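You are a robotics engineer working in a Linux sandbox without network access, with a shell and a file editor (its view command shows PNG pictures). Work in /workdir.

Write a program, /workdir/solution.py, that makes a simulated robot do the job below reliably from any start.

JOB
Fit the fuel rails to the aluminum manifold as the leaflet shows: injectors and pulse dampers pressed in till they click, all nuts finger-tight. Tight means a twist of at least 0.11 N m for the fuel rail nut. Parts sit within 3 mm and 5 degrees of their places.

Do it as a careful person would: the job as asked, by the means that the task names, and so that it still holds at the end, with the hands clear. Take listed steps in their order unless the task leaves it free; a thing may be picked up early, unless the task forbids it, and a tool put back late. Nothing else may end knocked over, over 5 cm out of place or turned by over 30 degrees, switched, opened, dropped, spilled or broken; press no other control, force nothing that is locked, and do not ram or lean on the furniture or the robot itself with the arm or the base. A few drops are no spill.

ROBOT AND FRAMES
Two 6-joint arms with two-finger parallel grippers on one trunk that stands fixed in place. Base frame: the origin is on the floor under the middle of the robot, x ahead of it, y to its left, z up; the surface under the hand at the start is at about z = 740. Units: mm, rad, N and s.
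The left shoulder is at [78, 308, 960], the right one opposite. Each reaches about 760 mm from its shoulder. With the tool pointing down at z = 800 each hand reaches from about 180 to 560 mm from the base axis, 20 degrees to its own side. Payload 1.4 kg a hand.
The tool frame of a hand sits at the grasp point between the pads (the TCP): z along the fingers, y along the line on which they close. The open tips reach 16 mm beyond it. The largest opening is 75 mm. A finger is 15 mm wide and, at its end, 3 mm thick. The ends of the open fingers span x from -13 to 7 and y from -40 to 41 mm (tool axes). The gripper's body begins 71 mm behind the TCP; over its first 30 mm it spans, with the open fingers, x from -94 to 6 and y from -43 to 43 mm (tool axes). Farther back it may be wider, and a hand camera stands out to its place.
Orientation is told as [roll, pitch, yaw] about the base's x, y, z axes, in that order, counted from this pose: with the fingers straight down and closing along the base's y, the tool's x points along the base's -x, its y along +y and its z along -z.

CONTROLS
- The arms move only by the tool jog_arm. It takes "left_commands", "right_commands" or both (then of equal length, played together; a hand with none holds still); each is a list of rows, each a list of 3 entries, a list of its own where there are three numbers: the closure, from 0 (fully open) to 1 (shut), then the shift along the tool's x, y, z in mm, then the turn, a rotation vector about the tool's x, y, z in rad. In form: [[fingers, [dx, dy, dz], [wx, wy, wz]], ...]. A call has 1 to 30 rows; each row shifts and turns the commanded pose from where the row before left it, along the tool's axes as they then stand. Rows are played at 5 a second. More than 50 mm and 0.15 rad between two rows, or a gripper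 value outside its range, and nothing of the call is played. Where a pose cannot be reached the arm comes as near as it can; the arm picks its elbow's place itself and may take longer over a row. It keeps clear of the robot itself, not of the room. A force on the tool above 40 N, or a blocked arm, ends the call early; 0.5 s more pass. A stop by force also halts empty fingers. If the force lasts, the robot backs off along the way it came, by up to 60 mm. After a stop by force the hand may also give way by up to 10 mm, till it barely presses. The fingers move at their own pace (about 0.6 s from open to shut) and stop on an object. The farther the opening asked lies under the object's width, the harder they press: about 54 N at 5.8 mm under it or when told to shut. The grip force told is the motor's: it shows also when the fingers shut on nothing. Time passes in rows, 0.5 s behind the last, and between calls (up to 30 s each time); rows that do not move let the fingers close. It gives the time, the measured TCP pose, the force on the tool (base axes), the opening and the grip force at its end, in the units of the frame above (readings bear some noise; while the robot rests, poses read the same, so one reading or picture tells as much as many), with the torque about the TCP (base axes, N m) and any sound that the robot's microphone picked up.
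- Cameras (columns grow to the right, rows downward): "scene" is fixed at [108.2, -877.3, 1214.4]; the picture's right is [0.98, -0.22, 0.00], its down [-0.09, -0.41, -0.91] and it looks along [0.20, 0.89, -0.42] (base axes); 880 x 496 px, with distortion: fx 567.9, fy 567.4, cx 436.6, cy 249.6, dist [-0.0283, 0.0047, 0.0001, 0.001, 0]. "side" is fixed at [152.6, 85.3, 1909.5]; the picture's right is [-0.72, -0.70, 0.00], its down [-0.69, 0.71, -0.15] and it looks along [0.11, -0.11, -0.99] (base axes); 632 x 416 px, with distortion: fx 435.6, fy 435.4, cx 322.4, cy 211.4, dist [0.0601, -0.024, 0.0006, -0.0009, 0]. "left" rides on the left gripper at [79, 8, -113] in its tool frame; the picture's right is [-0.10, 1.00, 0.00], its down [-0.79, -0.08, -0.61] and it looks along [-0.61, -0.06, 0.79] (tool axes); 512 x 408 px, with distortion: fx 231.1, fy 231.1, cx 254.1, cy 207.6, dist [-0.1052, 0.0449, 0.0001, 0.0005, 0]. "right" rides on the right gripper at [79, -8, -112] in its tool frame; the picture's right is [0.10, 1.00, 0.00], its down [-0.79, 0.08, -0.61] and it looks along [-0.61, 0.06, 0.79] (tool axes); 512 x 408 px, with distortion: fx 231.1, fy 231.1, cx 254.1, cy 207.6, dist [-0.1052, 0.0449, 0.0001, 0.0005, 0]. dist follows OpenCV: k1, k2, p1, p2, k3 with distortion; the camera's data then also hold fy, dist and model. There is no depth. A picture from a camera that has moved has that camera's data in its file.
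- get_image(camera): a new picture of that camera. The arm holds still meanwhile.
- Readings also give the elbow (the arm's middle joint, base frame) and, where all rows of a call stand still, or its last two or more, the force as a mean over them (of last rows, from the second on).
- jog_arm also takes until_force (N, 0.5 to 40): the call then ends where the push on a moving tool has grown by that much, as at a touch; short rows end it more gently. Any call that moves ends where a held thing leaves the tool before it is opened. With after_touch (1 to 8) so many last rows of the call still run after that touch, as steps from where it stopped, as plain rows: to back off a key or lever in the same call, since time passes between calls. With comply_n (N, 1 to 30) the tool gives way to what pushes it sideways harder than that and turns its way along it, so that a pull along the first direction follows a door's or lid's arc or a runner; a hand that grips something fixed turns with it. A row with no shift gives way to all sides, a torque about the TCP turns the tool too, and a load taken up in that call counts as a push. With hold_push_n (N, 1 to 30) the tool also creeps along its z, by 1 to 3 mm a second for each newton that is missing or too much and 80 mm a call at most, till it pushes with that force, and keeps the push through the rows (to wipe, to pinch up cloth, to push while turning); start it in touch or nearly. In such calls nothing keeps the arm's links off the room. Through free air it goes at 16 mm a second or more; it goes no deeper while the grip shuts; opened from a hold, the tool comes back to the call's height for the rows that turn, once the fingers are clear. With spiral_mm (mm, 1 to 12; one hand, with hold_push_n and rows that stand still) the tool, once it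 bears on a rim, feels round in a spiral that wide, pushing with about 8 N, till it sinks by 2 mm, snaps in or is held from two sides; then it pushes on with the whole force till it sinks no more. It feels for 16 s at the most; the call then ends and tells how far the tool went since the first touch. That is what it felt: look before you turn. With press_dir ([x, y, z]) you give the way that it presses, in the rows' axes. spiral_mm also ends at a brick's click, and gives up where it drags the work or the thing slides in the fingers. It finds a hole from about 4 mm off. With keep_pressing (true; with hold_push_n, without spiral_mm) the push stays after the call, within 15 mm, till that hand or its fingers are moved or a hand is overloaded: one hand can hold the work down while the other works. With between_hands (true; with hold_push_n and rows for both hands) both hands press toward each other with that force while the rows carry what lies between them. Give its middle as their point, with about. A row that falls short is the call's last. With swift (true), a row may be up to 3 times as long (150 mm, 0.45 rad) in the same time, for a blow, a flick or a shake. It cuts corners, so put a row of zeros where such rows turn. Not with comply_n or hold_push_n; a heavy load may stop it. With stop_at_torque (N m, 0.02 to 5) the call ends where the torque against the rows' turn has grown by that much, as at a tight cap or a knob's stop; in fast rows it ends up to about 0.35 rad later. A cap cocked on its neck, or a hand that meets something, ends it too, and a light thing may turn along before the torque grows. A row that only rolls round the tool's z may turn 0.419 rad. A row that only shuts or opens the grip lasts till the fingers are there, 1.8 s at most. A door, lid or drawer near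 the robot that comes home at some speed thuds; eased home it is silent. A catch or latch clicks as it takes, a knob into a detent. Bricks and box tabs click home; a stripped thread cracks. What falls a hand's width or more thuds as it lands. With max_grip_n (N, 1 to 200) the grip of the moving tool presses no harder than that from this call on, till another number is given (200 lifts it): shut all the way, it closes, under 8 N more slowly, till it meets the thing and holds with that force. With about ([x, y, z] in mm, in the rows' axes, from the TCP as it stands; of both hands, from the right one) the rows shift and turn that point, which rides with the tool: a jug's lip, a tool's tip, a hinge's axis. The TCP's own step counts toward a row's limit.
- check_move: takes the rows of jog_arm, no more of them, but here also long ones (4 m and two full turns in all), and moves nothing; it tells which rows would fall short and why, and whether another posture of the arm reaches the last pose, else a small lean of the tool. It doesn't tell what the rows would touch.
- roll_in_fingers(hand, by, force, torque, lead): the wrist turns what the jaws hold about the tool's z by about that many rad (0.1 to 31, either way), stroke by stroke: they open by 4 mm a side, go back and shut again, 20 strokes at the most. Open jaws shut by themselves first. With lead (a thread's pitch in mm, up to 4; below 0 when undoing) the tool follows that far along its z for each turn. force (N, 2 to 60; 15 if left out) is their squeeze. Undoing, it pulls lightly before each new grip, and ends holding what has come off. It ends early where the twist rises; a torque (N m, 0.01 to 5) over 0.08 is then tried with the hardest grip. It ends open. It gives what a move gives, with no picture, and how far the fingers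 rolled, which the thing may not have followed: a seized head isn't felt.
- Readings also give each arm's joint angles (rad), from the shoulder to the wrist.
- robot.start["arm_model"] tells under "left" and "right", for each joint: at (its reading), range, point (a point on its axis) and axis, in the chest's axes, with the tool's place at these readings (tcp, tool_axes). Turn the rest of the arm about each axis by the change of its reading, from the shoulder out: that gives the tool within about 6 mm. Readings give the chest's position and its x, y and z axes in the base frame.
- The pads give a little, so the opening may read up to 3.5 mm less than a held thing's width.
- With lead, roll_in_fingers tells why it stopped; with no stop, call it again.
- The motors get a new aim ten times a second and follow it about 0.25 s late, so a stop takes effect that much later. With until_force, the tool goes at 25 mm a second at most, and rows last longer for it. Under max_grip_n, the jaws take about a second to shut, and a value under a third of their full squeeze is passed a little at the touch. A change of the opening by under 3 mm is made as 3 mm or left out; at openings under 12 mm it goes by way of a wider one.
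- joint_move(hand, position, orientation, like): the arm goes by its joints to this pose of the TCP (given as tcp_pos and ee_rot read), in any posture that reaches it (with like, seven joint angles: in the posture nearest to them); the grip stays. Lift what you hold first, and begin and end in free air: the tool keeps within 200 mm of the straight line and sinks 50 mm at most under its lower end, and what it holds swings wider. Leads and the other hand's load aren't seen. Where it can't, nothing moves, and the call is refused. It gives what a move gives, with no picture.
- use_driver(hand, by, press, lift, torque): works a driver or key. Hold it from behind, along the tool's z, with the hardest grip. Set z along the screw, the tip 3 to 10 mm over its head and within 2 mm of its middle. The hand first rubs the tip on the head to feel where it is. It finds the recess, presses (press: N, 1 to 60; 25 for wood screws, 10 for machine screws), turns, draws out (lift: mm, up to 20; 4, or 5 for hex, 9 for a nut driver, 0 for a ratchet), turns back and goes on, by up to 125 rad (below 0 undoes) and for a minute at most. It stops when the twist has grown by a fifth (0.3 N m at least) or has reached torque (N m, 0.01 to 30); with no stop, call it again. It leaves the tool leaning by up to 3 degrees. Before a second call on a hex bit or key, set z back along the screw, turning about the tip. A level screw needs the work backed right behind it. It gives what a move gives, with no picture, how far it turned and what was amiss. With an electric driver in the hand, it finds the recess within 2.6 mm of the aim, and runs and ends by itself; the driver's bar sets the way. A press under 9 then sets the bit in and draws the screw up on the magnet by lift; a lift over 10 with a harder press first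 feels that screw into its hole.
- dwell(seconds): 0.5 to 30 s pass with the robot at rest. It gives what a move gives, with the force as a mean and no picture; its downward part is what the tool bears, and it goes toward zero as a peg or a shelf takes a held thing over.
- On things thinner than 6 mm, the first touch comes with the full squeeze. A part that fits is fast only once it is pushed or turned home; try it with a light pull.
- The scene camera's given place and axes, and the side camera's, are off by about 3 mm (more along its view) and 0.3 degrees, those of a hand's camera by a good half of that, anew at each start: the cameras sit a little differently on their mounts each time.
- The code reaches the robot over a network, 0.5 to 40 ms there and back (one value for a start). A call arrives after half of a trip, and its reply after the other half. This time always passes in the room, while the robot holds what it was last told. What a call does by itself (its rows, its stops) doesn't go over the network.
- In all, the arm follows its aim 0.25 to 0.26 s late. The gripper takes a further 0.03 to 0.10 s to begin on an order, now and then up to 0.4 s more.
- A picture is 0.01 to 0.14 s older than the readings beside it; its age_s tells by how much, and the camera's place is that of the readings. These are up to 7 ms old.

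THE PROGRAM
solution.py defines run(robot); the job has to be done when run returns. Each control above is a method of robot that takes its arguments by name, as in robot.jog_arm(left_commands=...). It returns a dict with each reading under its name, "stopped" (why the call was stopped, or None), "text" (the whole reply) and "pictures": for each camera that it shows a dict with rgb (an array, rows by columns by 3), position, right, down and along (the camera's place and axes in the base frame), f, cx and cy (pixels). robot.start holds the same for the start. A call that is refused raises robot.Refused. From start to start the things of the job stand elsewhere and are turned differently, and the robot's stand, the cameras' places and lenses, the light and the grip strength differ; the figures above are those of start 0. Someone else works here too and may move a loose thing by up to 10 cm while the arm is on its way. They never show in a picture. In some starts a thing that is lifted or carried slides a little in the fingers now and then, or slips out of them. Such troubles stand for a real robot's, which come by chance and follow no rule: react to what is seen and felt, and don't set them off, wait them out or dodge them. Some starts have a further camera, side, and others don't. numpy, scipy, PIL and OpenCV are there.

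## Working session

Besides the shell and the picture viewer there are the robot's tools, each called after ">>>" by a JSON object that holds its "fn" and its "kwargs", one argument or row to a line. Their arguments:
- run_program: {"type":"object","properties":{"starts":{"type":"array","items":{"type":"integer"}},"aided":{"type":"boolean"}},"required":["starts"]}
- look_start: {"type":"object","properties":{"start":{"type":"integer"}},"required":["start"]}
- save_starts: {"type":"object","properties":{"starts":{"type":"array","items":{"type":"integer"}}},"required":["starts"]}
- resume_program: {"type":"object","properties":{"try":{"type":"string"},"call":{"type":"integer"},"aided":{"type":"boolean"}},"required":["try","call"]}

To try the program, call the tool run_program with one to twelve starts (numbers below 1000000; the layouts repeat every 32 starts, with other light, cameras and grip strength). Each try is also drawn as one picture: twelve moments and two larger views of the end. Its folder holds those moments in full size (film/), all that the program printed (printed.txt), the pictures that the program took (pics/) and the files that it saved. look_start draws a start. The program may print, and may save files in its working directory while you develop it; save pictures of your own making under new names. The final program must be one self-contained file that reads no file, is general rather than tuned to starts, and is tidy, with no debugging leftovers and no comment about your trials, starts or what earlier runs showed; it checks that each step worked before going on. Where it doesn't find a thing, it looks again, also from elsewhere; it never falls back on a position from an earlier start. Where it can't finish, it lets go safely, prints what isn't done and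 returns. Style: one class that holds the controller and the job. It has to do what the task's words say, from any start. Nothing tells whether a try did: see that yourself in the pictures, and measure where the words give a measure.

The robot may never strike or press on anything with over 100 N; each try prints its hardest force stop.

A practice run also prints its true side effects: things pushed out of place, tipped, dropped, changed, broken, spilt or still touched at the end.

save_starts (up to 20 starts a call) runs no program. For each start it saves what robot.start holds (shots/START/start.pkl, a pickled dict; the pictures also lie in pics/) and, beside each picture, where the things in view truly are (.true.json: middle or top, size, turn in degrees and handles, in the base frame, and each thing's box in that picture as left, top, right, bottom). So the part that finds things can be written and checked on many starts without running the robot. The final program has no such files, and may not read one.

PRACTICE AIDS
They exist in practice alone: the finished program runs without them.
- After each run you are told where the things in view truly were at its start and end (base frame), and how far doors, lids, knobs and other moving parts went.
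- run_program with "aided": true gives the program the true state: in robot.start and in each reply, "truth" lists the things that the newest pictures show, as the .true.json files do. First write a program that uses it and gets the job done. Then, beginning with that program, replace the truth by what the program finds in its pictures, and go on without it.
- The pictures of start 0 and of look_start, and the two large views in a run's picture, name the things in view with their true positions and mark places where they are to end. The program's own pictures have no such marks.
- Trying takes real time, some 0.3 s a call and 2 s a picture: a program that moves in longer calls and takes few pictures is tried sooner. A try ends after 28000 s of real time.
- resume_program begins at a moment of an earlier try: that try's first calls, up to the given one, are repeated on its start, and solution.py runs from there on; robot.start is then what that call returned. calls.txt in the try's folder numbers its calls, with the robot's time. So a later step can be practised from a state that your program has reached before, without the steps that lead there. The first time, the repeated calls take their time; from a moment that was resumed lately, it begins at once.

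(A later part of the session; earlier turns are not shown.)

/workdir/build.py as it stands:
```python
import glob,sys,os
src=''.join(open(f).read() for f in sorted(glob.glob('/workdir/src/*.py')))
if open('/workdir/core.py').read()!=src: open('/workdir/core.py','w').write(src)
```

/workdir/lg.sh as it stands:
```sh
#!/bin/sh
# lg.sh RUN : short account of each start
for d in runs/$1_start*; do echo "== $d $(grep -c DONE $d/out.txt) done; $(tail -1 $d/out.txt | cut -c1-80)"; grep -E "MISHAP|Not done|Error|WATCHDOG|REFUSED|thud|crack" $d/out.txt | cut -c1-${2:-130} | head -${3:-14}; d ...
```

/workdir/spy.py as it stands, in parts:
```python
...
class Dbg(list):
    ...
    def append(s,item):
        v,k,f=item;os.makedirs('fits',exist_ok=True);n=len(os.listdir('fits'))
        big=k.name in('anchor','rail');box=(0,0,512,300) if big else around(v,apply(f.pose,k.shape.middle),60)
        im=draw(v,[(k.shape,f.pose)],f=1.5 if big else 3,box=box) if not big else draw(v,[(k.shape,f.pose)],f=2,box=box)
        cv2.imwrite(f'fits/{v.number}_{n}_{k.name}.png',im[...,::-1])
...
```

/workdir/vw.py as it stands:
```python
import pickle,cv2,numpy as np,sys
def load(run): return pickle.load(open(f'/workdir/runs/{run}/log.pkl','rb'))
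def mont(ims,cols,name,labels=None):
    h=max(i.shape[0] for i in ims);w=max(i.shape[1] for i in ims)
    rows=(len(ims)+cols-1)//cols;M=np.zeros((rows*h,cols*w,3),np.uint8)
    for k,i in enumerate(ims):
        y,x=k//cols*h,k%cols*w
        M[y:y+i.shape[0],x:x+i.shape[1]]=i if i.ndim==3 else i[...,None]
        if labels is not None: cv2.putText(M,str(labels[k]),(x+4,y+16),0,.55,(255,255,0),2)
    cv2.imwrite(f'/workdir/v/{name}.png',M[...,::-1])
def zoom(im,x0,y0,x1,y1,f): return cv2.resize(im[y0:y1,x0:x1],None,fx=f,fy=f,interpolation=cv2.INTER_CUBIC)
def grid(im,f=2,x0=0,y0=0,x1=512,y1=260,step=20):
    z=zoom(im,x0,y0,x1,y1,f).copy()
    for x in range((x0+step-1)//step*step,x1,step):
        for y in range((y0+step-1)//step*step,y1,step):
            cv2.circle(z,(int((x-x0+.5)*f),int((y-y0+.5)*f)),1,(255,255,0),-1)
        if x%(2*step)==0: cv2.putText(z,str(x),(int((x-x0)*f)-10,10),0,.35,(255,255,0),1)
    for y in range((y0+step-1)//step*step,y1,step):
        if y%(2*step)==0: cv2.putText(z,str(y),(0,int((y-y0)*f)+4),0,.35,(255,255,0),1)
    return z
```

>>> {"fn": "run_program", "kwargs": {
  "starts": [0,3,5,13,27]
}}

```text
start 0: the program ran to its end; ended at 1756 s after 1156 calls; force stops 0; side effects: fr rail is still touched; picture: runs/032_start0/film.png
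truly, at the start (base frame, mm): rail spacer middle [225.0, -273.0, 758.0], turned 24.0 degrees; rail spacer middle [182.0, -139.0, 758.0], turned -68.0 degrees; rail spacer middle [273.0, -24.0, 758.0], turned 93.0 degrees; rail spacer middle [511.0, -248.0, 758.0], turned 125.0 degrees; fuel rail middle [210.0, 196.0, 761.0], turned -94.0 degrees; fuel rail middle [230.0, -103.0, 761.0], turned -90.0 degrees; fuel injector middle [480.0, 485.0, 749.0], turned -16.0 degrees; fuel injector middle [571.0, 298.0, 749.0], turned 160.0 degrees; fuel injector middle [303.0, 241.0, 749.0], turned 75.0 degrees; fuel injector middle [385.0, 305.0, 780.0], turned -90.0 degrees; fuel injector middle [278.0, 370.0, 749.0], turned -32.0 degrees; fuel injector middle [370.0, 472.0, 749.0], turned -8.0 degrees; fuel rail nut middle [280.0, -394.0, 745.0], turned -89.0 degrees; fuel rail nut middle [319.0, -246.0, 761.0], turned -76.0 degrees; fuel rail nut middle [314.0, -395.0, 745.0], turned -66.0 degrees; fuel rail nut middle [337.0, -125.0, 745.0], turned -96.0 degrees
truly, at the end (base frame, mm): rail spacer middle [490.0, 95.0, 820.0], turned 174.0 degrees; rail spacer middle [310.0, 95.0, 820.0], turned -106.0 degrees; rail spacer middle [310.0, 5.0, 820.0], turned 104.0 degrees; rail spacer middle [491.0, 5.0, 820.0], turned 59.0 degrees; fuel rail middle [478.0, 52.0, 832.0], turned 90.0 degrees; fuel rail middle [324.0, 53.0, 846.0], turned -90.0 degrees; fuel injector middle [466.0, 44.0, 790.0], turned -91.0 degrees; fuel injector middle [334.0, -46.0, 790.0], turned -87.0 degrees; fuel injector middle [334.0, 44.0, 790.0], turned -92.0 degrees; fuel injector middle [466.0, -46.0, 790.0], turned -88.0 degrees; fuel injector middle [334.0, 134.0, 790.0], turned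 -92.0 degrees; fuel injector middle [466.0, 134.0, 790.0], turned -89.0 degrees; fuel rail nut middle [280.0, -394.0, 745.0], turned -89.0 degrees; fuel rail nut middle [319.0, -246.0, 761.0], turned -76.0 degrees; fuel rail nut middle [314.0, -395.0, 745.0], turned -66.0 degrees; fuel rail nut middle [337.0, -125.0, 745.0], turned -96.0 degrees

start 3: the program ran to its end; ended at 1613 s after 996 calls; force stops 0; side effects: fr rail is still touched; picture: runs/032_start3/film.png
truly, at the start (base frame, mm): rail spacer middle [439.0, -451.0, 758.0], turned 118.0 degrees; rail spacer middle [571.0, -319.0, 758.0], turned 93.0 degrees; rail spacer middle [508.0, -299.0, 758.0], turned 141.0 degrees; rail spacer middle [250.0, -318.0, 758.0], turned 7.0 degrees; fuel rail middle [204.0, 352.0, 761.0], turned -92.0 degrees; fuel rail middle [226.0, -128.0, 761.0], turned -80.0 degrees; fuel injector middle [283.0, 380.0, 749.0], turned -129.0 degrees; fuel injector middle [491.0, 394.0, 749.0], turned -140.0 degrees; fuel injector middle [595.0, 253.0, 749.0], turned -170.0 degrees; fuel injector middle [592.0, 47.0, 749.0], turned 33.0 degrees; fuel injector middle [384.0, 397.0, 749.0], turned -123.0 degrees; fuel injector middle [224.0, 130.0, 749.0], turned -49.0 degrees; fuel rail nut middle [405.0, -414.0, 747.0], turned -89.0 degrees; fuel rail nut middle [333.0, -274.0, 761.0], turned -77.0 degrees; fuel rail nut middle [524.0, -415.0, 745.0], turned 171.0 degrees; fuel rail nut middle [475.0, -449.0, 745.0], turned 30.0 degrees
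truly, at the end (base frame, mm): rail spacer middle [310.0, -44.0, 820.0], turned -66.0 degrees; rail spacer middle [491.0, -45.0, 820.0], turned 169.0 degrees; rail spacer middle [491.0, 45.0, 820.0], turned -148.0 degrees; rail spacer middle [310.0, 44.0, 820.0], turned -161.0 degrees; fuel rail middle [478.0, 2.0, 831.0], turned 90.0 degrees; fuel rail middle [321.0, 0.0, 844.0], turned -90.0 degrees; fuel injector middle [466.0, 84.0, 790.0], turned -90.0 degrees; fuel injector middle [466.0, -6.0, 790.0], turned -86.0 degrees; fuel injector middle [334.0, -95.0, 791.0], turned -85.0 degrees; fuel injector middle [334.0, -6.0, 790.0], turned -88.0 degrees; fuel injector middle [466.0, -96.0, 790.0], turned -90.0 degrees; fuel injector middle [334.0, 84.0, 790.0], turned -92.0 degrees; fuel rail nut middle [405.0, -414.0, 747.0], turned -89.0 degrees; fuel rail nut middle [333.0, -274.0, 761.0], turned -77.0 degrees; fuel rail nut middle [524.0, -415.0, 745.0], turned 171.0 degrees; fuel rail nut middle [475.0, -449.0, 745.0], turned 30.0 degrees

start 5: the program ran to its end; ended at 1326 s after 758 calls; force stops 0; side effects: none; picture: runs/032_start5/film.png
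truly, at the start (base frame, mm): rail spacer middle [689.0, -125.0, 758.0], turned 161.0 degrees; rail spacer middle [431.0, -86.0, 758.0], turned 138.0 degrees; rail spacer middle [581.0, -155.0, 758.0], turned 91.0 degrees; rail spacer middle [469.0, -346.0, 758.0], turned 152.0 degrees; fuel rail middle [280.0, 247.0, 761.0], turned -90.0 degrees; fuel rail middle [267.0, -61.0, 761.0], turned -87.0 degrees; fuel injector middle [222.0, 188.0, 749.0], turned 166.0 degrees; fuel injector middle [267.0, 512.0, 749.0], turned 69.0 degrees; fuel injector middle [308.0, 420.0, 749.0], turned -52.0 degrees; fuel injector middle [603.0, 326.0, 749.0], turned -49.0 degrees; fuel injector middle [596.0, 455.0, 749.0], turned -97.0 degrees; fuel injector middle [316.0, 332.0, 749.0], turned 159.0 degrees; fuel rail nut middle [570.0, -284.0, 745.0], turned -103.0 degrees; fuel rail nut middle [383.0, -174.0, 761.0], turned -77.0 degrees; fuel rail nut middle [458.0, -229.0, 761.0], turned -91.0 degrees; fuel rail nut middle [402.0, -343.0, 745.0], turned -46.0 degrees
truly, at the end (base frame, mm): rail spacer middle [355.0, 145.0, 820.0], turned -165.0 degrees; rail spacer middle [535.0, 149.0, 820.0], turned -76.0 degrees; rail spacer middle [537.0, 60.0, 820.0], turned 109.0 degrees; rail spacer middle [357.0, 54.0, 820.0], turned -28.0 degrees; fuel rail middle [280.0, 247.0, 761.0], turned -90.0 degrees; fuel rail middle [267.0, -61.0, 761.0], turned -87.0 degrees; fuel injector middle [380.0, 94.0, 790.0], turned -90.0 degrees; fuel injector middle [383.0, 4.0, 790.0], turned -87.0 degrees; fuel injector middle [512.0, 98.0, 790.0], turned -89.0 degrees; fuel injector middle [509.0, 188.0, 790.0], turned -89.0 degrees; fuel injector middle [515.0, 8.0, 790.0], turned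 -87.0 degrees; fuel injector middle [377.0, 184.0, 790.0], turned -89.0 degrees; fuel rail nut middle [570.0, -284.0, 745.0], turned -103.0 degrees; fuel rail nut middle [383.0, -174.0, 761.0], turned -77.0 degrees; fuel rail nut middle [458.0, -229.0, 761.0], turned -91.0 degrees; fuel rail nut middle [402.0, -343.0, 745.0], turned -46.0 degrees

start 13: the program ran to its end; ended at 2435 s after 1095 calls; force stops 0; side effects: none; picture: runs/032_start13/film.png
truly, at the start (base frame, mm): rail spacer middle [271.0, -404.0, 758.0], turned -122.0 degrees; rail spacer middle [252.0, -227.0, 758.0], turned 139.0 degrees; rail spacer middle [423.0, -240.0, 760.0], turned 54.0 degrees; rail spacer middle [537.0, -117.0, 758.0], turned 151.0 degrees; fuel rail middle [219.0, 253.0, 761.0], turned -87.0 degrees; fuel rail middle [214.0, -69.0, 761.0], turned -90.0 degrees; fuel injector middle [525.0, 353.0, 749.0], turned 162.0 degrees; fuel injector middle [421.0, 251.0, 749.0], turned 63.0 degrees; fuel injector middle [297.0, 257.0, 749.0], turned 29.0 degrees; fuel injector middle [417.0, 476.0, 749.0], turned 90.0 degrees; fuel injector middle [571.0, 53.0, 749.0], turned 105.0 degrees; fuel injector middle [595.0, 244.0, 749.0], turned 97.0 degrees; fuel rail nut middle [371.0, -211.0, 761.0], turned -95.0 degrees; fuel rail nut middle [333.0, -224.0, 761.0], turned -77.0 degrees; fuel rail nut middle [336.0, -310.0, 761.0], turned 57.0 degrees; fuel rail nut middle [507.0, -291.0, 745.0], turned 119.0 degrees
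truly, at the end (base frame, mm): rail spacer middle [311.0, 5.0, 820.0], turned 102.0 degrees; rail spacer middle [491.0, 94.0, 820.0], turned -60.0 degrees; rail spacer middle [423.0, -240.0, 760.0], turned 54.0 degrees; rail spacer middle [490.0, 5.0, 820.0], turned 179.0 degrees; fuel rail middle [219.0, 253.0, 761.0], turned -87.0 degrees; fuel rail middle [214.0, -69.0, 761.0], turned -90.0 degrees; fuel injector middle [466.0, 44.0, 790.0], turned -92.0 degrees; fuel injector middle [466.0, -46.0, 790.0], turned -89.0 degrees; fuel injector middle [334.0, -46.0, 790.0], turned -90.0 degrees; fuel injector middle [466.0, 134.0, 790.0], turned -89.0 degrees; fuel injector middle [334.0, 134.0, 790.0], turned -91.0 degrees; fuel injector middle [334.0, 44.0, 790.0], turned -92.0 degrees; fuel rail nut middle [371.0, -211.0, 761.0], turned -95.0 degrees; fuel rail nut middle [333.0, -224.0, 761.0], turned -77.0 degrees; fuel rail nut middle [336.0, -310.0, 761.0], turned 57.0 degrees; fuel rail nut middle [507.0, -291.0, 745.0], turned 119.0 degrees

start 27: the program ran to its end; ended at 1795 s after 892 calls; force stops 0; side effects: fr nut is still touched; picture: runs/032_start27/film.png
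truly, at the start (base frame, mm): rail spacer middle [242.0, -311.0, 758.0], turned 113.0 degrees; rail spacer middle [353.0, -436.0, 758.0], turned -96.0 degrees; rail spacer middle [437.0, -486.0, 758.0], turned 18.0 degrees; rail spacer middle [634.0, -266.0, 758.0], turned -162.0 degrees; fuel rail middle [258.0, 274.0, 761.0], turned 106.0 degrees; fuel rail middle [249.0, -105.0, 761.0], turned -91.0 degrees; fuel injector middle [552.0, 363.0, 749.0], turned -167.0 degrees; fuel injector middle [604.0, 32.0, 749.0], turned 9.0 degrees; fuel injector middle [416.0, 192.0, 749.0], turned 40.0 degrees; fuel injector middle [369.0, 268.0, 780.0], turned -66.0 degrees; fuel injector middle [562.0, 281.0, 749.0], turned 44.0 degrees; fuel injector middle [588.0, 201.0, 749.0], turned 37.0 degrees; fuel rail nut middle [593.0, -388.0, 745.0], turned -173.0 degrees; fuel rail nut middle [384.0, -261.0, 761.0], turned -79.0 degrees; fuel rail nut middle [537.0, -262.0, 748.0], turned -91.0 degrees; fuel rail nut middle [484.0, -208.0, 761.0], turned 156.0 degrees
truly, at the end (base frame, mm): rail spacer middle [359.0, 44.0, 820.0], turned -113.0 degrees; rail spacer middle [360.0, -45.0, 820.0], turned 9.0 degrees; rail spacer middle [540.0, 45.0, 820.0], turned 152.0 degrees; rail spacer middle [540.0, -45.0, 820.0], turned -139.0 degrees; fuel rail middle [372.0, -3.0, 832.0], turned -90.0 degrees; fuel rail middle [528.0, 2.0, 832.0], turned 90.0 degrees; fuel injector middle [516.0, -6.0, 790.0], turned -90.0 degrees; fuel injector middle [384.0, 84.0, 790.0], turned -92.0 degrees; fuel injector middle [516.0, 84.0, 790.0], turned -88.0 degrees; fuel injector middle [516.0, -96.0, 790.0], turned -90.0 degrees; fuel injector middle [384.0, -96.0, 790.0], turned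 -88.0 degrees; fuel injector middle [384.0, -6.0, 790.0], turned -88.0 degrees; fuel rail nut middle [540.0, -45.0, 847.0], turned -115.0 degrees; fuel rail nut middle [384.0, -261.0, 761.0], turned -79.0 degrees; fuel rail nut middle [537.0, -262.0, 748.0], turned -91.0 degrees; fuel rail nut middle [540.0, 45.0, 849.0], turned 60.0 degrees
```

```bash
cd /workdir; ./lg.sh 032 150 16
```

```text
== runs/032_start0 11 done; WATCHDOG
 418 #201 MISHAP fetch the part isn't where it was
 668 #339 MISHAP deliver no clear way
 836 #455 MISHAP deliver the spacer doesn't go down
 874 #479 MISHAP deliver the spacer doesn't go down
 890 #489 MISHAP deliver the spacer doesn't go down
 914 #506 MISHAP deliver the spacer doesn't go down
1013 #574 MISHAP deliver the part doesn't go in
1238 #717 MISHAP deliver the part doesn't go in
1291 #762 MISHAP deliver the part doesn't go in
1345 #807 MISHAP deliver the part doesn't go in
1398 #852 MISHAP deliver the part doesn't go in
1451 #897 MISHAP deliver the part doesn't go in
1504 #942 MISHAP deliver the part doesn't go in
1556 #986 MISHAP deliver the part doesn't go in
1608 #1031 MISHAP deliver the part doesn't go in
1660 #1076 MISHAP deliver the part doesn't go in
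== runs/032_start13 9 done; 2435 #1095 END 2169 s real
 261 #123 MISHAP fetch the part isn't where it was
 363 #166 MISHAP fetch the part isn't where it was
 374 #168 MISHAP fetch the part isn't where it was
 427 #189 MISHAP fetch the part isn't where it was
 450 #200 MISHAP deliver stopped in row 5 (left hand): the held thing left the tool; the commanded pose is now the measured one
 485 #218 MISHAP fetch the part isn't where it was
 497 #221 MISHAP fetch the part isn't where it was
 649 #297 MISHAP fetch the part isn't where it was
 756 #354 MISHAP fetch the part isn't where it was
 822 #386 MISHAP deliver the part isn't seen in the fingers
 825 #388 MISHAP deliver the part isn't seen in the fingers
 867 #406 MISHAP deliver the part isn't seen in the fingers
 870 #408 MISHAP deliver the part isn't seen in the fingers
1133 #545 MISHAP fetch the part isn't where it was
1263 #625 MISHAP deliver the spacer doesn't go down
1322 #654 MISHAP fetch the part isn't where it was
== runs/032_start27 13 done; WATCHDOG
 367 #164 MISHAP fetch the part isn't where it was
 477 #226 MISHAP deliver the part doesn't go in
 496 #238 MISHAP fetch the part isn't where it was
 784 #413 MISHAP fetch the part isn't where it was
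 802 #418 MISHAP fetch the part isn't where it was
 821 #423 MISHAP fetch the part isn't where it was
 854 #439 MISHAP fetch the part isn't where it was
 858 #441 MISHAP fetch the part isn't where it was
1103 #595 MISHAP fetch the part isn't where it was
1198 #648 MISHAP fetch out of reach
1205 #650 MISHAP fetch out of reach
1210 #652 MISHAP fetch out of reach
1216 #654 MISHAP fetch out of reach
1222 #656 MISHAP fetch out of reach
WATCHDOG
== runs/032_start3 11 done; WATCHDOG
 236 #102 MISHAP fetch the part isn't where it was
 479 #222 MISHAP fetch the part isn't where it was
 489 #224 MISHAP fetch the part isn't where it was
 493 #226 MISHAP fetch the part isn't where it was
 497 #228 MISHAP fetch the part isn't where it was
 497 #228 MISHAP fetch the part can't be picked up
 604 #283 MISHAP fetch the part isn't where it was
 608 #285 MISHAP fetch the part isn't where it was
 722 #352 MISHAP fetch the part isn't where it was
 726 #354 MISHAP fetch the part isn't where it was
 729 #356 MISHAP fetch the part isn't where it was
 733 #358 MISHAP fetch the part isn't where it was
 733 #358 MISHAP fetch the part can't be picked up
 760 #372 MISHAP fetch no part is within reach
 797 #387 MISHAP fetch the part isn't where it was
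 813 #391 MISHAP fetch the part isn't where it was
== runs/032_start5 10 done; 1326 #758 END 1393 s real
 314 #152 MISHAP fetch the part isn't where it was
 624 #318 MISHAP fetch the part isn't where it was
 719 #371 MISHAP fetch the part isn't where it was
 734 #374 MISHAP fetch the part isn't where it was
 745 #378 MISHAP fetch the part isn't where it was
 790 #405 MISHAP deliver stopped in row 7 (left hand): the held thing left the tool; the commanded pose is now the measured one
 806 #417 MISHAP deliver no clear way
 806 #417 MISHAP deliver no clear way
 912 #479 MISHAP deliver the spacer doesn't go down
 931 #490 MISHAP deliver the spacer doesn't go down
 948 #500 MISHAP deliver the spacer doesn't go down
 996 #534 MISHAP deliver the spacer doesn't go down
1032 #556 MISHAP deliver the spacer doesn't go down
1066 #578 MISHAP deliver the spacer doesn't go down
1124 #622 MISHAP deliver the part doesn't go in
1196 #665 MISHAP deliver the manifold has moved
```

```bash
cd /workdir
for s in 0 3 5 13 27; do echo "start $s: $(grep confirm runs/032_start$s/out.txt | awk '{printf "%s%s:%s ", substr($4,1,1), substr($2,2), $5}')"; done; sed -n '/#44[0-9] /,/#490 /p' runs/032_start0/out.txt | cut -c1-150 | head -50
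```

```text
start 0: i104:0.63 i127:0.52 i145:0.48 i164:0.46 i181:0.47 i201:0.01 i204:0.49 i219:0.43 i234:0.66 i256:0.62 i272:0.48 i291:0.52 i331:0.6 i346:0.44 i364:0.54 s406:0.73 s523:0.49 s601:0.72 s624:0.41 r642:0.68 r667:0.61 
start 3: i100:0.0 i105:0.44 i123:0.46 i144:0.46 i163:0.53 i184:0.5 i203:0.45 i222:0.13 i224:0.18 i226:0.19 i228:0.19 i230:0.73 i243:0.49 i261:0.59 i283:0.35 i285:0.35 i287:0.43 i301:0.65 i320:0.62 i352:0.2 i354:0.19 i356:0.18 i358:0.19 i374:0.66 i387:0.39 i391:0.17 i394:0.7 i413:0.5 s435:0.86 s452:0.89 s471:0.88 s490:0.79 r508:0.63 r612:0.66 
start 5: i96:0.53 i114:0.59 i138:0.62 i150:0.0 i154:0.43 i173:0.46 i194:0.6 i208:0.43 i227:0.46 i249:0.62 i264:0.46 i294:0.45 i318:0.4 i320:0.41 i334:0.53 i353:0.55 i371:0.39 i374:0.37 i376:0.16 i382:0.44 i396:0.6 i409:0.6 i427:0.58 s447:0.85 s465:0.57 s631:0.85 s655:0.82 s676:0.59 r693:0.75 
start 13: i102:0.61 i123:0.37 i126:0.64 i150:0.52 i166:0.25 i168:0.13 i171:0.61 i189:0.38 i192:0.63 i204:0.54 i218:0.38 i221:0.06 i224:0.54 i242:0.54 i264:0.57 i280:0.45 i297:0.11 i301:0.5 i321:0.56 i336:0.46 i354:0.27 i357:0.59 i378:0.68 i398:0.61 i419:0.48 i431:0.5 i451:0.54 i472:0.61 i485:0.71 i506:0.49 s527:0.87 s545:0.3 s549:0.47 s586:0.71 s650:0.29 s742:0.0 s783:0.22 s787:0.0 s817:0.0 s841:0.0 s968:0.0 s1021:0.0 s1058:0.29 s1061:0.3 
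start 27: i102:0.41 i124:0.49 i145:0.4 i164:0.32 i166:0.53 i180:0.47 i238:0.39 i240:0.62 i263:0.63 i278:0.43 i297:0.49 i318:0.45 i332:0.65 i372:0.61 i411:0.17 i416:0.14 i420:0.2 i425:0.63 i437:0.0 i441:0.39 i443:0.42 i461:0.55 s481:0.85 s525:0.82 s547:0.77 s577:0.74 r593:0.25 r597:0.86 r625:0.67 n658:0.66 n798:0.6 
 817 #441    feel 0 -1.4 [ 3.12  1.66 -0.52] [ 2.5 -0.2  5.7]
 822 #445       settle 3 [ 1.09 -4.24  1.17]
 825 #447    feel 3 0 [-0.23  5.27 -0.59] [-2.4 -0.2  4. ]
 829 #451       settle 3 [-0.72 -0.6  -0.3 ]
 831 #452    feel -3 0 [ 0.5  -2.44 -6.38] [ 5.1  2.7 -0.4]
 833 #453    down [ 0.11 -0.54 21.54  1.05 -0.49  0.4 ] [-0.3 -1.1  9.5]
 834 #454    press 8.0 [-0.29 -0.64 -7.53 -1.05 -0.38 -0.16] [1.3 1.8 3.1]
 836 #455 MISHAP deliver the spacer doesn't go down
 838 #456 PLAN 1.5 r@seat[489   6] t0 l43 w13.9
 848 #459    anchor 0.76 210 [ 0.36 -0.23  0.02 -0.07 -0.16  0.04]
 848 #459    grasp 0 0.73 40 [ 0.66 -0.02 -0.57] [ 0.06 -0.32  0.02]
 851 #462       settle 3 [ 0.01 -0.08  0.29]
 854 #464    feel 0 0 [-2.15  2.31 -2.79] [-0.6 -0.8  4.3]
 859 #468       settle 3 [ 0.3  -0.26 -0.15]
 862 #470    feel 1.6 0 [ 3.23  0.1  -0.4 ] [-2.5 -1.   5. ]
 866 #474       settle 3 [-0.81  0.23 -2.18]
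 869 #476    feel -1.6 0 [-2.03  1.28 -5.13] [ 0.7 -0.3  2.9]
 871 #477    down [ 0.21  0.75 20.72  0.46 -1.2   0.09] [-2.4 -0.9  9.1]
 873 #478    press 8.0 [-1.3   1.17 -5.72  0.39  0.65  0.27] [2.3 1.9 3.2]
 874 #479 MISHAP deliver the spacer doesn't go down
 876 #480 PLAN 1.6 r@seat[489   6] t0 l44 w13.9
 880 #482    anchor 0.7 373 [-0.24 -0.23  0.3   0.   -0.09  0.  ]
 880 #482    grasp 0 0.81 41 [ 0.2   0.01 -0.32] [ 0.01 -0.94  0.11]
 883 #485       settle 3 [ 1.01 -1.18 -1.29]
 885 #486    feel 0 0 [ 0.6  -0.54 -7.25] [-1.1  0.8  2.1]
 887 #487    down [ 0.81  1.62 15.87  1.3  -0.85  0.5 ] [-3.8 -2.5  8.3]
 889 #488    press 8.0 [-0.24 -0.8  -1.15 -0.23  0.14  0.01] [1.5 0.9 5.7]
 890 #489 MISHAP deliver the spacer doesn't go down
 892 #490 PLAN 2.5 r@seat[489   6] t0 l45 w13.9
```

```bash
cd /workdir; f(){ awk -v a=$2 -v b=$3 '{n=substr($2,2)+0} n>=a&&n<=b' runs/032_start$1/out.txt | cut -c6-140; }; f 0 640 765 | grep -v settle; echo; f 3 505 660 | grep -v settle; echo; f 27 590 660 | grep -v settle
```

```text
#642    confirm rail 0.68 [-0.11 -0.8   0.16]
#647    shut 17.1 16.5 [ 1.61 -0.68  0.36]
#649    grasp 0 0.63 142 [-0.19  0.01 -0.07] [ 0.96 -0.97  0.38]
#649 PLAN 1.5 l@seat[465  51] t0 l20 w17.1
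#653    anchor 0.67 392 [ 0.17 -1.28  0.99 -0.37  0.1   0.06]
#653    grasp 0 0.75 159 [0.26 0.07 1.75] [-1.23 -0.13 -0.81]
#658    feel 0 0 [ -1.75  -0.95 -10.31] [-3.7  5.   0.9]
#659    down [-1.5  -0.8   0.62  0.57  1.17 -0.25] [-0.7  1.2  1.5]
#660    press 8.0 [-0.17 -1.23 -1.64 -0.35  0.25 -0.27] [-0.7  0.8  4.5]
#661    press 16.0 [-1.15 -1.14 -4.69 -0.45  0.63 -0.17] [-1.9  2.  13.2]
#663    anchor 0.6 403 [ 1.48  0.73  1.15 -0.33 -0.13  0.17]
#663    grasp 0 0.8 145 [ 0.1  -0.11  0.16] [ 0.11 -0.83  0.13]
#663    cups [-0.97  0.52 -2.67] [-1.63  0.48  1.95]
#665 DONE rail
#665 PLAN rail [3.78] r@[242 -99] t0 l0 w16.5 | r@seat[333  52] t0 l0 w16.5
#667    confirm rail 0.61 [-0.01  2.08  0.26]
#670    shut 17.1 16.5 [ 0.36 -0.37 -0.85]
#672    grasp 0 0.56 134 [-0.63 -0.22  1.32] [-0.87 -0.77 -0.06]
#672 PLAN 1.5 r@seat[333  52] t0 l1 w17.1
#675    anchor 0.72 349 [-0.54 -0.67 -0.02 -0.16  0.06  0.08]
#675    grasp 0 0.63 135 [-0.57  0.3   1.78] [-2.63 -0.34  0.13]
#680    feel 0 0 [-1.52  0.69  1.49] [-1.2  0.2  4.8]
#686    feel 1.6 0 [ 0.49  0.15 -2.47] [-1.2 -1.9  2.5]
#692    feel -1.6 0 [ 1.14 -1.12 -1.45] [0.4 1.3 3. ]
#698    feel 0 1.4 [ 0.9  -0.54 -1.83] [-2.7 -5.   1.4]
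#704    feel 0 -1.4 [ 0.7  -0.46 -1.97] [-4.1 -3.2 -0.5]
#710    feel 3 0 [1.7  5.22 1.83] [0.  0.  3.6]
#716    feel -3 0 [ 0.39 -2.42  1.11] [-3.5 -1.7  3.1]
#717 MISHAP deliver the part doesn't go in
#718 PLAN 4.5 r@seat[333  52] t0 l4 w17.1
#720    anchor 0.71 349 [ 0.57 -0.18  0.45  0.04  0.    0.01]
#720    grasp 0 0.6 137 [-0.54  0.1   1.01] [-1.3  -1.52  0.18]
#725    feel 0 0 [ 1.14 -0.37 -0.48] [0.7 2.6 5.8]
#731    feel 1.6 0 [ 1.62  0.61 -0.56] [2.5 1.9 6.4]
#737    feel -1.6 0 [ 1.09 -1.21 -0.96] [-2.6 -3.5  0.3]
#743    feel 0 1.4 [-0.49  0.31  2.33] [-1.  -0.4  4.9]
#749    feel 0 -1.4 [ 2.29 -0.46 -1.15] [1.6 3.2 5. ]
#755    feel 3 0 [ 2.28  0.12 -1.09] [-2.8 -4.9  2.5]
#761    feel -3 0 [ 1.79 -2.62 -0.28] [-2.5 -2.9  0.9]
#762 MISHAP deliver the part doesn't go in
#763 PLAN 7.4 r@seat[333  52] t0 l6 w17.1
#765    anchor 0.71 352 [-0.85 -0.72  0.01 -0.12  0.19  0.01]
#765    grasp 0 0.59 136 [0.36 0.02 0.76] [ 1.14 -1.38 -0.07]

ector [596.  50. 749.] up -0.0 m 0.64 w 0.45 
ector [600. 255. 749.] up -0.0 m 0.69 w 0.62 
#506 DONE spacer
#506 CHECKPOINT 506 spacer
#506 PLAN rail [4.05 3.84] l@[222 357] t0 l16 w16.5 | l@seat[471   2] t0 l16 w16.5
#508    confirm rail 0.63 [-0.06  0.27 -0.77]
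#511    shut 17.3 16.5 [-0.53 -0.11 -0.72]
#513    grasp 0 0.57 141 [-0.4  -0.16  0.32] [ 0.3  -0.47 -0.1 ]
#513 PLAN 1.5 l@seat[471   2] t0 l16 w17.3
#517    anchor 0.7 346 [ 0.41  0.55  1.12  0.13 -0.2   0.04]
#517    grasp 0 0.69 150 [0.   0.11 0.56] [ 0.1  -1.13 -0.35]
#521    feel 0 0 [-0.08  0.17 -9.41] [-6.5  4.6 -1.7]
#522    down [-0.48  0.21 -0.95  0.99  0.89 -0.18] [ 1.  -2.   2.5]
#523    press 8.0 [-0.5  -1.02 -0.96 -0.2   0.11 -0.08] [ 1.2 -1.9  7.7]
#524    press 16.0 [-1.16 -0.07 -2.99 -0.08  0.28  0.06] [ 0.2 -0.4 15.1]
#526    anchor 0.69 317 [ 0.9   0.33  1.46  0.18 -0.31 -0.03]
#526    grasp 0 0.68 148 [-0.07 -0.04  0.53] [ 1.17 -1.53 -0.1 ]
#526    cups [ 0.79  1.41 -5.88] [-0.32  1.23  1.41]
#526 MISHAP deliver the rail doesn't sit on the injectors
#527 PLAN 4.5 l@seat[471   2] t0 l15 w17.5
#529    anchor 0.7 344 [ 0.82  1.03  1.53  0.08 -0.28  0.13]
#529    grasp 0 0.72 161 [-0.03  0.08 -0.09] [ 1.04  0.97 -0.1 ]
#534    feel 0 0 [-0.37 -0.97 -4.51] [1.1 0.1 1.6]
#540    feel 1.6 0 [ 2.01 -3.2  -0.51] [ 3.4 -3.2  4.9]
#546    feel -1.6 0 [-1.4  -0.85 -3.26] [ 1.3 -0.8  1.3]
#552    feel 0 1.4 [ 6.78 -1.99 -1.89] [-0.1 -0.6  3.8]
#558    feel 0 -1.4 [-0.23 -0.17 -2.91] [-1.7  1.4  1.5]
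#564    feel 3 0 [ 0.73 -4.24 -2.5 ] [ 0.4 -0.1  4.4]
#570    feel -3 0 [ 0.01  1.31 -2.43] [-3.   2.7  0.8]
#571 MISHAP deliver the part doesn't go in
#572 PLAN 7.5 l@seat[471   2] t0 l14 w17.5
#574    anchor 0.71 348 [-0.01  0.52  1.51  0.06 -0.21  0.05]
#574    grasp 0 0.71 138 [-0.16  0.08  0.89] [ 1.71 -1.53  0.13]
#579    feel 0 0 [ 0.61 -2.39 -0.64] [-3.5  0.5  3.8]
#585    feel 1.6 0 [ 0.64 -2.96 -0.93] [-4.2  2.9  2.3]
#591    feel -1.6 0 [ 0.3   0.82 -4.51] [-3.4  1.9  2.1]
#597    feel 0 1.4 [ 3.22 -0.93 -0.55] [-0.9  0.5  3.7]
#603    feel 0 -1.4 [-0.14 -0.2  -7.54] [-2.8  3.6  0.8]
#604    down [-0.64 -0.81  4.56 -0.08 -0.31 -0.3 ] [-0.9  0.3  1.2]
#605    press 8.0 [ 0.91  0.96 -5.82  0.07  0.15  0.09] [ 1.5 -0.3  2.4]
#606    press 16.0 [ 0.21  1.51 -7.14  0.19  0.32  0.08] [ 0.   0.7 10.5]
#608    anchor 0.67 348 [ 0.7  -0.15  1.89  0.04 -0.24  0.04]
#608    grasp 0 0.67 129 [ 0.65 -0.21  0.24] [-0.04 -0.12 -0.05]
#608    cups [-0.75 -0.46 -0.98] [ 0.05 -0.47 -0.81]
#610 DONE rail
#610 PLAN rail [3.77] r@[ 242 -122] t1 l1 w16.5 | r@seat[339   2] t0 l0 w16.5
#612    confirm rail 0.66 [ 0.24 -0.27  0.04]
#616    shut 17.3 16.5 [-0.65  0.61  0.27]
#618    grasp 0 0.62 139 [-0.11 -0.45  0.03] [-1.88 -2.13  0.16]
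#618 PLAN 1.5 r@seat[339   2] t0 l3 w17.3
#621    anchor 0.83 354 [-0.49 -0.24 -0.05 -0.02  0.1  -0.09]
#621    grasp 0 0.62 135 [-0.56  0.38  1.97] [-0.82  0.18 -0.01]
#626    feel 0 0 [ 1.28 -2.85 -3.61] [-2.9 -3.2  1.8]
#632    feel 1.6 0 [ 0.1  -1.33 -2.63] [-2.1 -2.8  2. ]
#638    feel -1.6 0 [ 0.55 -1.36 -3.15] [0.7 1.7 2. ]
#643    feel 0 1.4 [ 0.36 -1.39 -7.17] [ 0.7 -0.6  1.7]
#644    down [ 1.44 -2.12  3.25  0.1  -0.7  -0.13] [1.3 1.2 3.2]
#645    press 8.0 [-0.67 -0.15 -1.2  -0.12  0.11  0.04] [-0.3 -0.6  3.3]
#646    press 16.0 [-0.83 -0.2  -2.61 -0.23  0.17  0.1 ] [ 0.8  0.8 13.7]
#648    anchor 0.76 386 [-0.35 -1.33 -0.21 -0.12  0.16 -0.04]
#648    grasp 0 0.66 130 [-0.6   0.1   1.47] [ 0.53 -1.75  0.01]
#648    cups [ 0.61 -2.99 -0.26] [ 1.   -2.89  5.23]
#648 MISHAP deliver the rail doesn't sit on the injectors
#649 PLAN 4.5 r@seat[339   2] t0 l4 w17.3
#651    anchor 0.83 353 [-0.42  0.19  0.34  0.1   0.13 -0.03]
#651    grasp 0 0.59 138 [-0.29  0.04  0.36] [ 0.46 -0.15 -0.04]
#655    feel 0 0 [ 0.62 -2.01 -9.36] [-0.7  0.1  4.2]
#656    down [ 1.03 -2.61  2.34 -0.71  0.03  0.03] [0.9 0.6 5.5]
#657    press 8.0 [-0.09 -0.24 -0.2  -0.14  0.09 -0.01] [0.3 1.3 6.9]
#658    press 16.0 [-0.96 -0.18 -0.99 -0.14  0.09  0.03] [ 3.5  3.6 15.7]
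#660    anchor 0.76 390 [-0.07 -0.9  -0.16  0.03  0.1  -0.04]
#660    grasp 0 0.64 129 [-0.15 -0.05  0.3 ] [ 0.43 -1.38  0.06]
#660    cups [ 0.38 -2.89 -0.58] [ 0.88 -2.77  6.06]
#660 MISHAP deliver the rail doesn't sit on the injectors

ector [601.  25. 749.] up -0.0 m 0.60 w 0.39 
#591 DONE spacer
#591 CHECKPOINT 591 spacer
#591 PLAN rail [4.   3.83] r@[246 260] t1 l40 w16.5 | r@seat[515  -8] t0 l40 w16.5
#593    confirm rail 0.25 [-0.9  -0.9  -0.39]
#595 gone spacer [194.4  244.35 740.01]
#595 MISHAP fetch the part isn't where it was
#595 PLAN rail [4.   7.03] r@[ 257 -111] t1 l29 w16.4 | r@seat[515  -8] t0 l29 w16.4
#597    confirm rail 0.86 [ 1.71 -0.64  0.23]
#600    shut 17.3 16.4 [-0.36 -0.21 -0.82]
#602    grasp 0 0.78 173 [ 0.   -0.12 -0.01] [-0.14 -0.74 -0.33]
#602 PLAN 1.6 r@seat[515  -8] t0 l28 w17.3
#605    anchor 0.7 401 [ 0.68  0.    0.03 -0.02 -0.24 -0.17]
#605    grasp 0 0.65 189 [ 0.06 -0.04  0.12] [-0.07 -0.4   0.14]
#610    feel 0 0 [-1.09 -0.72 -2.13] [3.  2.1 7.1]
#615    feel 1.6 0 [ 0.28  0.02 -9.21] [-0.9 -0.8  0.3]
#616    down [ 0.8   0.06  1.04 -1.07  0.29 -0.21] [ 3.  -0.4  2.9]
#617    press 8.0 [-1.66 -2.63 -6.32 -2.51 -0.21  0.47] [-1.9 -0.2  5.6]
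#618    press 16.0 [ -2.07  -3.54 -10.33  -3.59  -0.15   0.65] [ 1.   1.3 14.9]
#620    anchor 0.67 386 [ 0.34 -0.65 -0.07 -0.05 -0.06 -0.13]
#620    grasp 0 0.78 166 [-0.12  0.08  0.99] [ 0.57 -5.13  0.37]
#620    cups [ 0.31  0.48 -1.59] [0.86 0.41 3.24]
#622 DONE rail
#622 PLAN rail [6.88] l@[247 260] t1 l21 w16.5 | l@seat[383  -8] t0 l21 w16.5
#625    confirm rail 0.67 [ 0.13  0.71 -0.26]
#629    shut 17.2 16.5 [-0.59 -0.34 -1.22]
#631    grasp 0 0.65 144 [-0.64 -0.14  0.6 ] [ 0.81 -0.48 -0.37]
#631 PLAN 1.5 l@seat[383  -8] t0 l20 w17.2
#634    anchor 0.79 422 [ 0.72 -0.94  0.07 -0.19 -0.22 -0.18]
#634    grasp 0 0.76 156 [-0.47 -0.19  0.93] [-1.5   1.15 -0.09]
#639    feel 0 0 [-1.62 -0.02 -8.36] [-0.2  2.1  1.1]
#640    down [-1.02 -1.01  2.16 -0.1   0.93 -0.43] [-0.3  1.8  3.2]
#641    press 8.0 [-1.37 -0.94 -1.44 -0.28  0.5  -0.05] [ 2.4 -1.2  6.2]
#642    press 16.0 [-2.24 -1.2  -2.91 -0.41  0.83  0.04] [ 0.8  0.5 14. ]
#644    anchor 0.78 453 [ 0.63  0.32 -0.56  0.01 -0.14 -0.12]
#644    grasp 0 0.76 134 [ 0.05  0.04 -0.35] [-1.09  0.38 -0.3 ]
#644    cups [-0.49 -0.89  0.36] [-1.64 -0.87  2.57]
#646 DONE rail
#646 CHECKPOINT 646 rail
#646 PLAN nut [ 5.13  5.23 12.27  5.12] r@[ 482 -218] t0 l45 w14.2 | r@seat[539 -53] t0 l45 w14.2
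#647 jog_arm None >> right hand out of reach, approached as far as the arm can: row 8 (row 8: the arm would meet the other arm; short b
#648 MISHAP fetch out of reach
#648 PLAN nut [ 5.13  5.23 12.27  8.12] r@[ 380 -270] t0 l45 w14.2 | r@seat[539 -53] t0 l45 w14.2
#649 jog_arm None >> left hand out of reach, approached as far as the arm can: row 1 (row 1: the arm would meet the other arm; short by
#650 MISHAP fetch out of reach
#650 PLAN nut [ 8.14  5.23 12.27  8.12] r@[ 593 -397] t0 l45 w14.2 | r@seat[539 -53] t0 l45 w14.2
#651 jog_arm None >> right hand out of reach, approached as far as the arm can: row 1 (row 1: the arm would meet the other arm; short b
#652 MISHAP fetch out of reach
#652 PLAN nut [ 8.14  8.27 12.27  8.12] r@[ 482 -218] t0 l45 w14.2 | r@seat[539 -53] t0 l45 w14.2
#653 jog_arm None >> left hand out of reach, approached as far as the arm can: row 1 (row 1: the arm would meet the other arm; short by
#654 MISHAP fetch out of reach
#654 PLAN nut [ 8.14  8.27 12.27 11.19] r@[ 380 -270] t0 l45 w14.2 | r@seat[539 -53] t0 l45 w14.2
#655 jog_arm None >> right hand out of reach, approached as far as the arm can: row 1 (row 1: the arm would meet the other arm; short b
#656 MISHAP fetch out of reach
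#656 PLAN nut [11.19  8.27 12.27 11.19] r@[ 593 -397] t0 l33 w14.2 | r@seat[539 -53] t0 l33 w14.2
#658    confirm nut 0.66 [-0.55 -0.29  0.26]
```

```bash
cd /workdir; cat > mm.py <<'EOF'
import sys,glob,os
from dev import *
# mm.py RUN start:call[:k] ... -> v/a.png montage of fits
ims=[];L=[];cols=5;size=300
for a in sys.argv[2:]:
    if '=' in a: exec(a);continue
    s,n,*k=a.split(':')
    for p in sorted(glob.glob(f'runs/{sys.argv[1]}_start{s}/fits/{n}_*{k[0] if k else ""}*')):
        im=cv2.imread(p)[...,::-1];f=size/im.shape[0];ims.append(cv2.resize(im,None,fx=f,fy=f,interpolation=cv2.INTER_AREA));L.append(s+':'+p.split('/')[-1][:-4])
mont(ims,min(cols,len(ims)),'a',L)
EOF
rm -f v/a.png; python mm.py 032 3:222 3:283 3:352 3:391 5:371 5:376 13:123 13:166 13:221 13:297 13:354 27:164 27:411 27:420 13:545 13:650 13:783 13:1058 0:624 0:201
```

```text
(no output)
```

View /workdir/v/a.png

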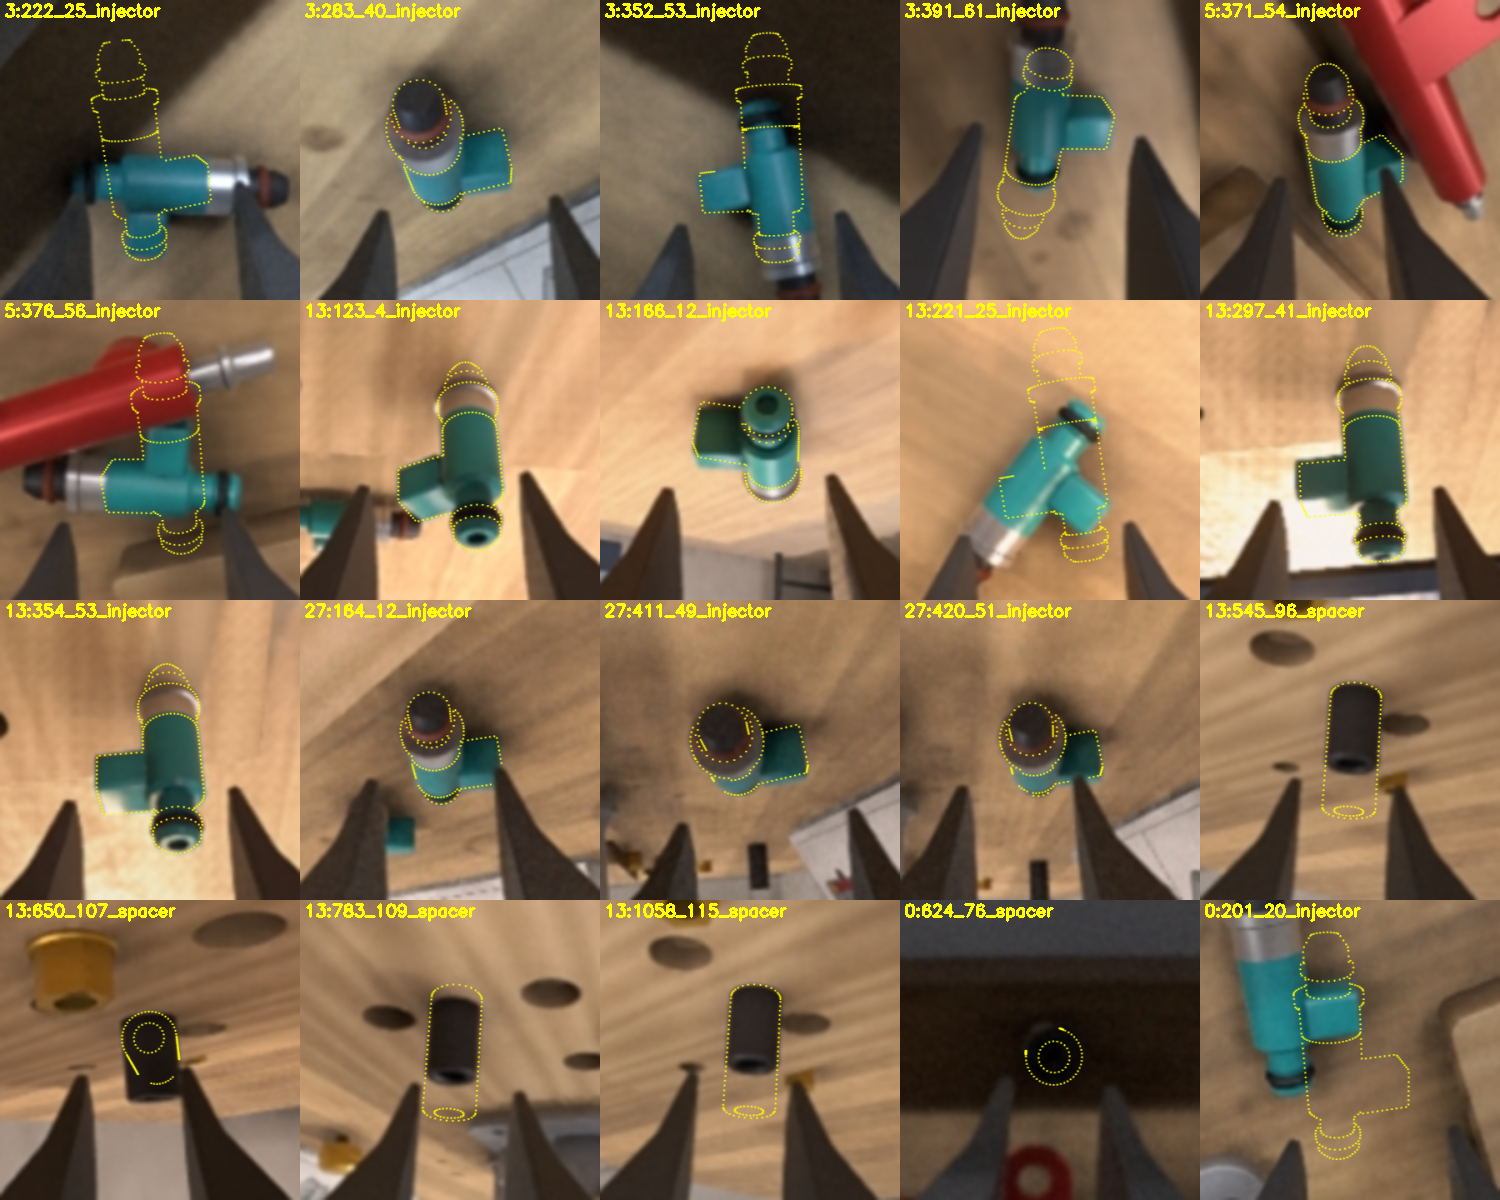

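```bash
cd /workdir; grep -n "def view_at" -A12 dev.py vw.py | cut -c1-220; ls runs/032_start3/*.pkl runs/032_start13/*.pkl; grep -h -A22 PARTS runs/032_start3/out.txt | grep "^  " | cut -c1-70 | paste - - ; grep -h "board" runs/032_start*/out.txt;  grep -h -A24 PARTS runs/032_start13/out.txt | grep "^  " | cut -c1-70 | paste - -
```

```text
dev.py:61:def view_at(run,n,arms=None):
dev.py-62-    d=pickle.load(open(f'/workdir/runs/{run}/views/{n}.pkl','rb'));v=Record(**d);v.image=cv2.imdecode(d['jpg'],1).astype(np.float32);v.likeness={}
dev.py-63-    v.arm=[a for a in arms if a.name==v.name][0] if arms else Record(name=v.name,side=v.side,errors=v.errors,mount=v.mount)
dev.py-64-    v.pose=true_frames(v.arm,v.angles,v.pull)[6]@true_mount(v.arm);v.own=hand_scene(inverse(true_mount(v.arm)),v.opening);return v
dev.py-65-def numbers(run): return sorted(int(f[:-4]) for f in os.listdir(f'/workdir/runs/{run}/views'))
runs/032_start13/state100.pkl
runs/032_start13/state525.pkl
runs/032_start3/state433.pkl
runs/032_start3/state506.pkl
runs/032_start3/state98.pkl
  spacer [ 575. -318.  759.] up 1.0 m 0.76 w 0.68 	  injector [596.  50. 749.] up -0.0 m 0.64 w 0.45 
  spacer [ 513. -298.  759.] up 1.0 m 0.80 w 0.69 	  damper [ 200. -336.  753.] up 1.0 m 0.50 w 0.38 
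  spacer [ 253. -316.  759.] up 1.0 m 0.80 w 0.60 	  nut [ 480. -449.  746.] up 1.0 m 0.57 w 0.48 
  damper [ 362. -177.  754.] up 1.0 m 0.77 w 0.58 	  nut [ 336. -272.  762.] up 1.0 m 0.55 w 0.47 
  injector [600. 255. 749.] up -0.0 m 0.69 w 0.62 	  injector [390. 400. 749.] up -0.0 m 0.59 w 0.50 
  injector [496. 397. 749.] up -0.0 m 0.70 w 0.62 	  nut [ 530. -413.  745.] up 1.0 m 0.63 w 0.57 
  spacer [ 444. -449.  759.] up 1.0 m 0.61 w 0.72 	  rail [ 230. -126.  762.] up 1.0 m 0.89 w 0.93 
  injector [214. 137. 749.] up -0.0 m 0.15 w 0.21 	  rail [209. 356. 762.] up 1.0 m 0.53 w 0.54 
  injector [289. 382. 749.] up -0.0 m 0.62 w 0.62	
 209 #98 board 0.68 0.44 [-15.32 291.83   0.  ] 0.002
 209 #98 board 0.66 0.22 [ -29.09 -318.67    0.  ] 0.026
 198 #100 board 0.65 0.63 [-14.62 292.1    0.  ] -0.01
 198 #100 board 0.41 0.33 [ -14.63 -299.43   -0.  ] -0.005
 200 #90 board 0.46 0.5 [-27.42 307.39   0.  ] 0.042
 200 #90 board 0.66 0.32 [ -15.17 -287.29   -0.  ] -0.037
 188 #90 board 0.62 0.61 [-15.06 292.45  -0.  ] 0.005
 188 #90 board 0.55 0.37 [ -14.83 -298.59   -0.  ] -0.001
 181 #92 board 0.56 0.42 [-14.97 291.38  -0.  ] 0.005
 181 #92 board 0.63 0.24 [ -15.24 -299.51   -0.  ] 0.01
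  damper [590. -75. 753.] up 1.0 m 0.86 w 0.61 	  spacer [ 540. -126.  759.] up 1.0 m 0.82 w 0.64 
  rail [214. -76. 761.] up 1.0 m 0.73 w 0.51 	  nut [ 336. -319.  762.] up 1.0 m 0.63 w 0.48 
  nut [ 333. -232.  761.] up 1.0 m 0.62 w 0.48 	  nut [ 371. -220.  761.] up 1.0 m 0.67 w 0.49 
  spacer [ 270. -412.  759.] up 1.0 m 0.72 w 0.50 	  spacer [ 252. -235.  759.] up 1.0 m 0.97 w 0.77 
  spacer [ 426. -252.  775.] up 1.0 m 0.80 w 0.66 	  damper [ 329. -415.  754.] up 1.0 m 0.83 w 0.57 
  nut [ 510. -301.  745.] up 1.0 m 0.65 w 0.49 	  rail [225. 248. 761.] up 1.0 m 0.88 w 0.64 
  injector [578.  43. 749.] up -0.0 m 0.65 w 0.46 	  injector [424. 468. 749.] up -0.0 m 0.65 w 0.54 
  spacer [148. 313. 748.] up 0.0 m 0.28 w 0.21 	  injector [533. 344. 749.] up -0.0 m 0.67 w 0.66 
  injector [603. 235. 749.] up -0.0 m 0.64 w 0.55 	  injector [427. 243. 749.] up -0.0 m 0.56 w 0.47 
  injector [302. 250. 749.] up -0.0 m 0.59 w 0.46	
```

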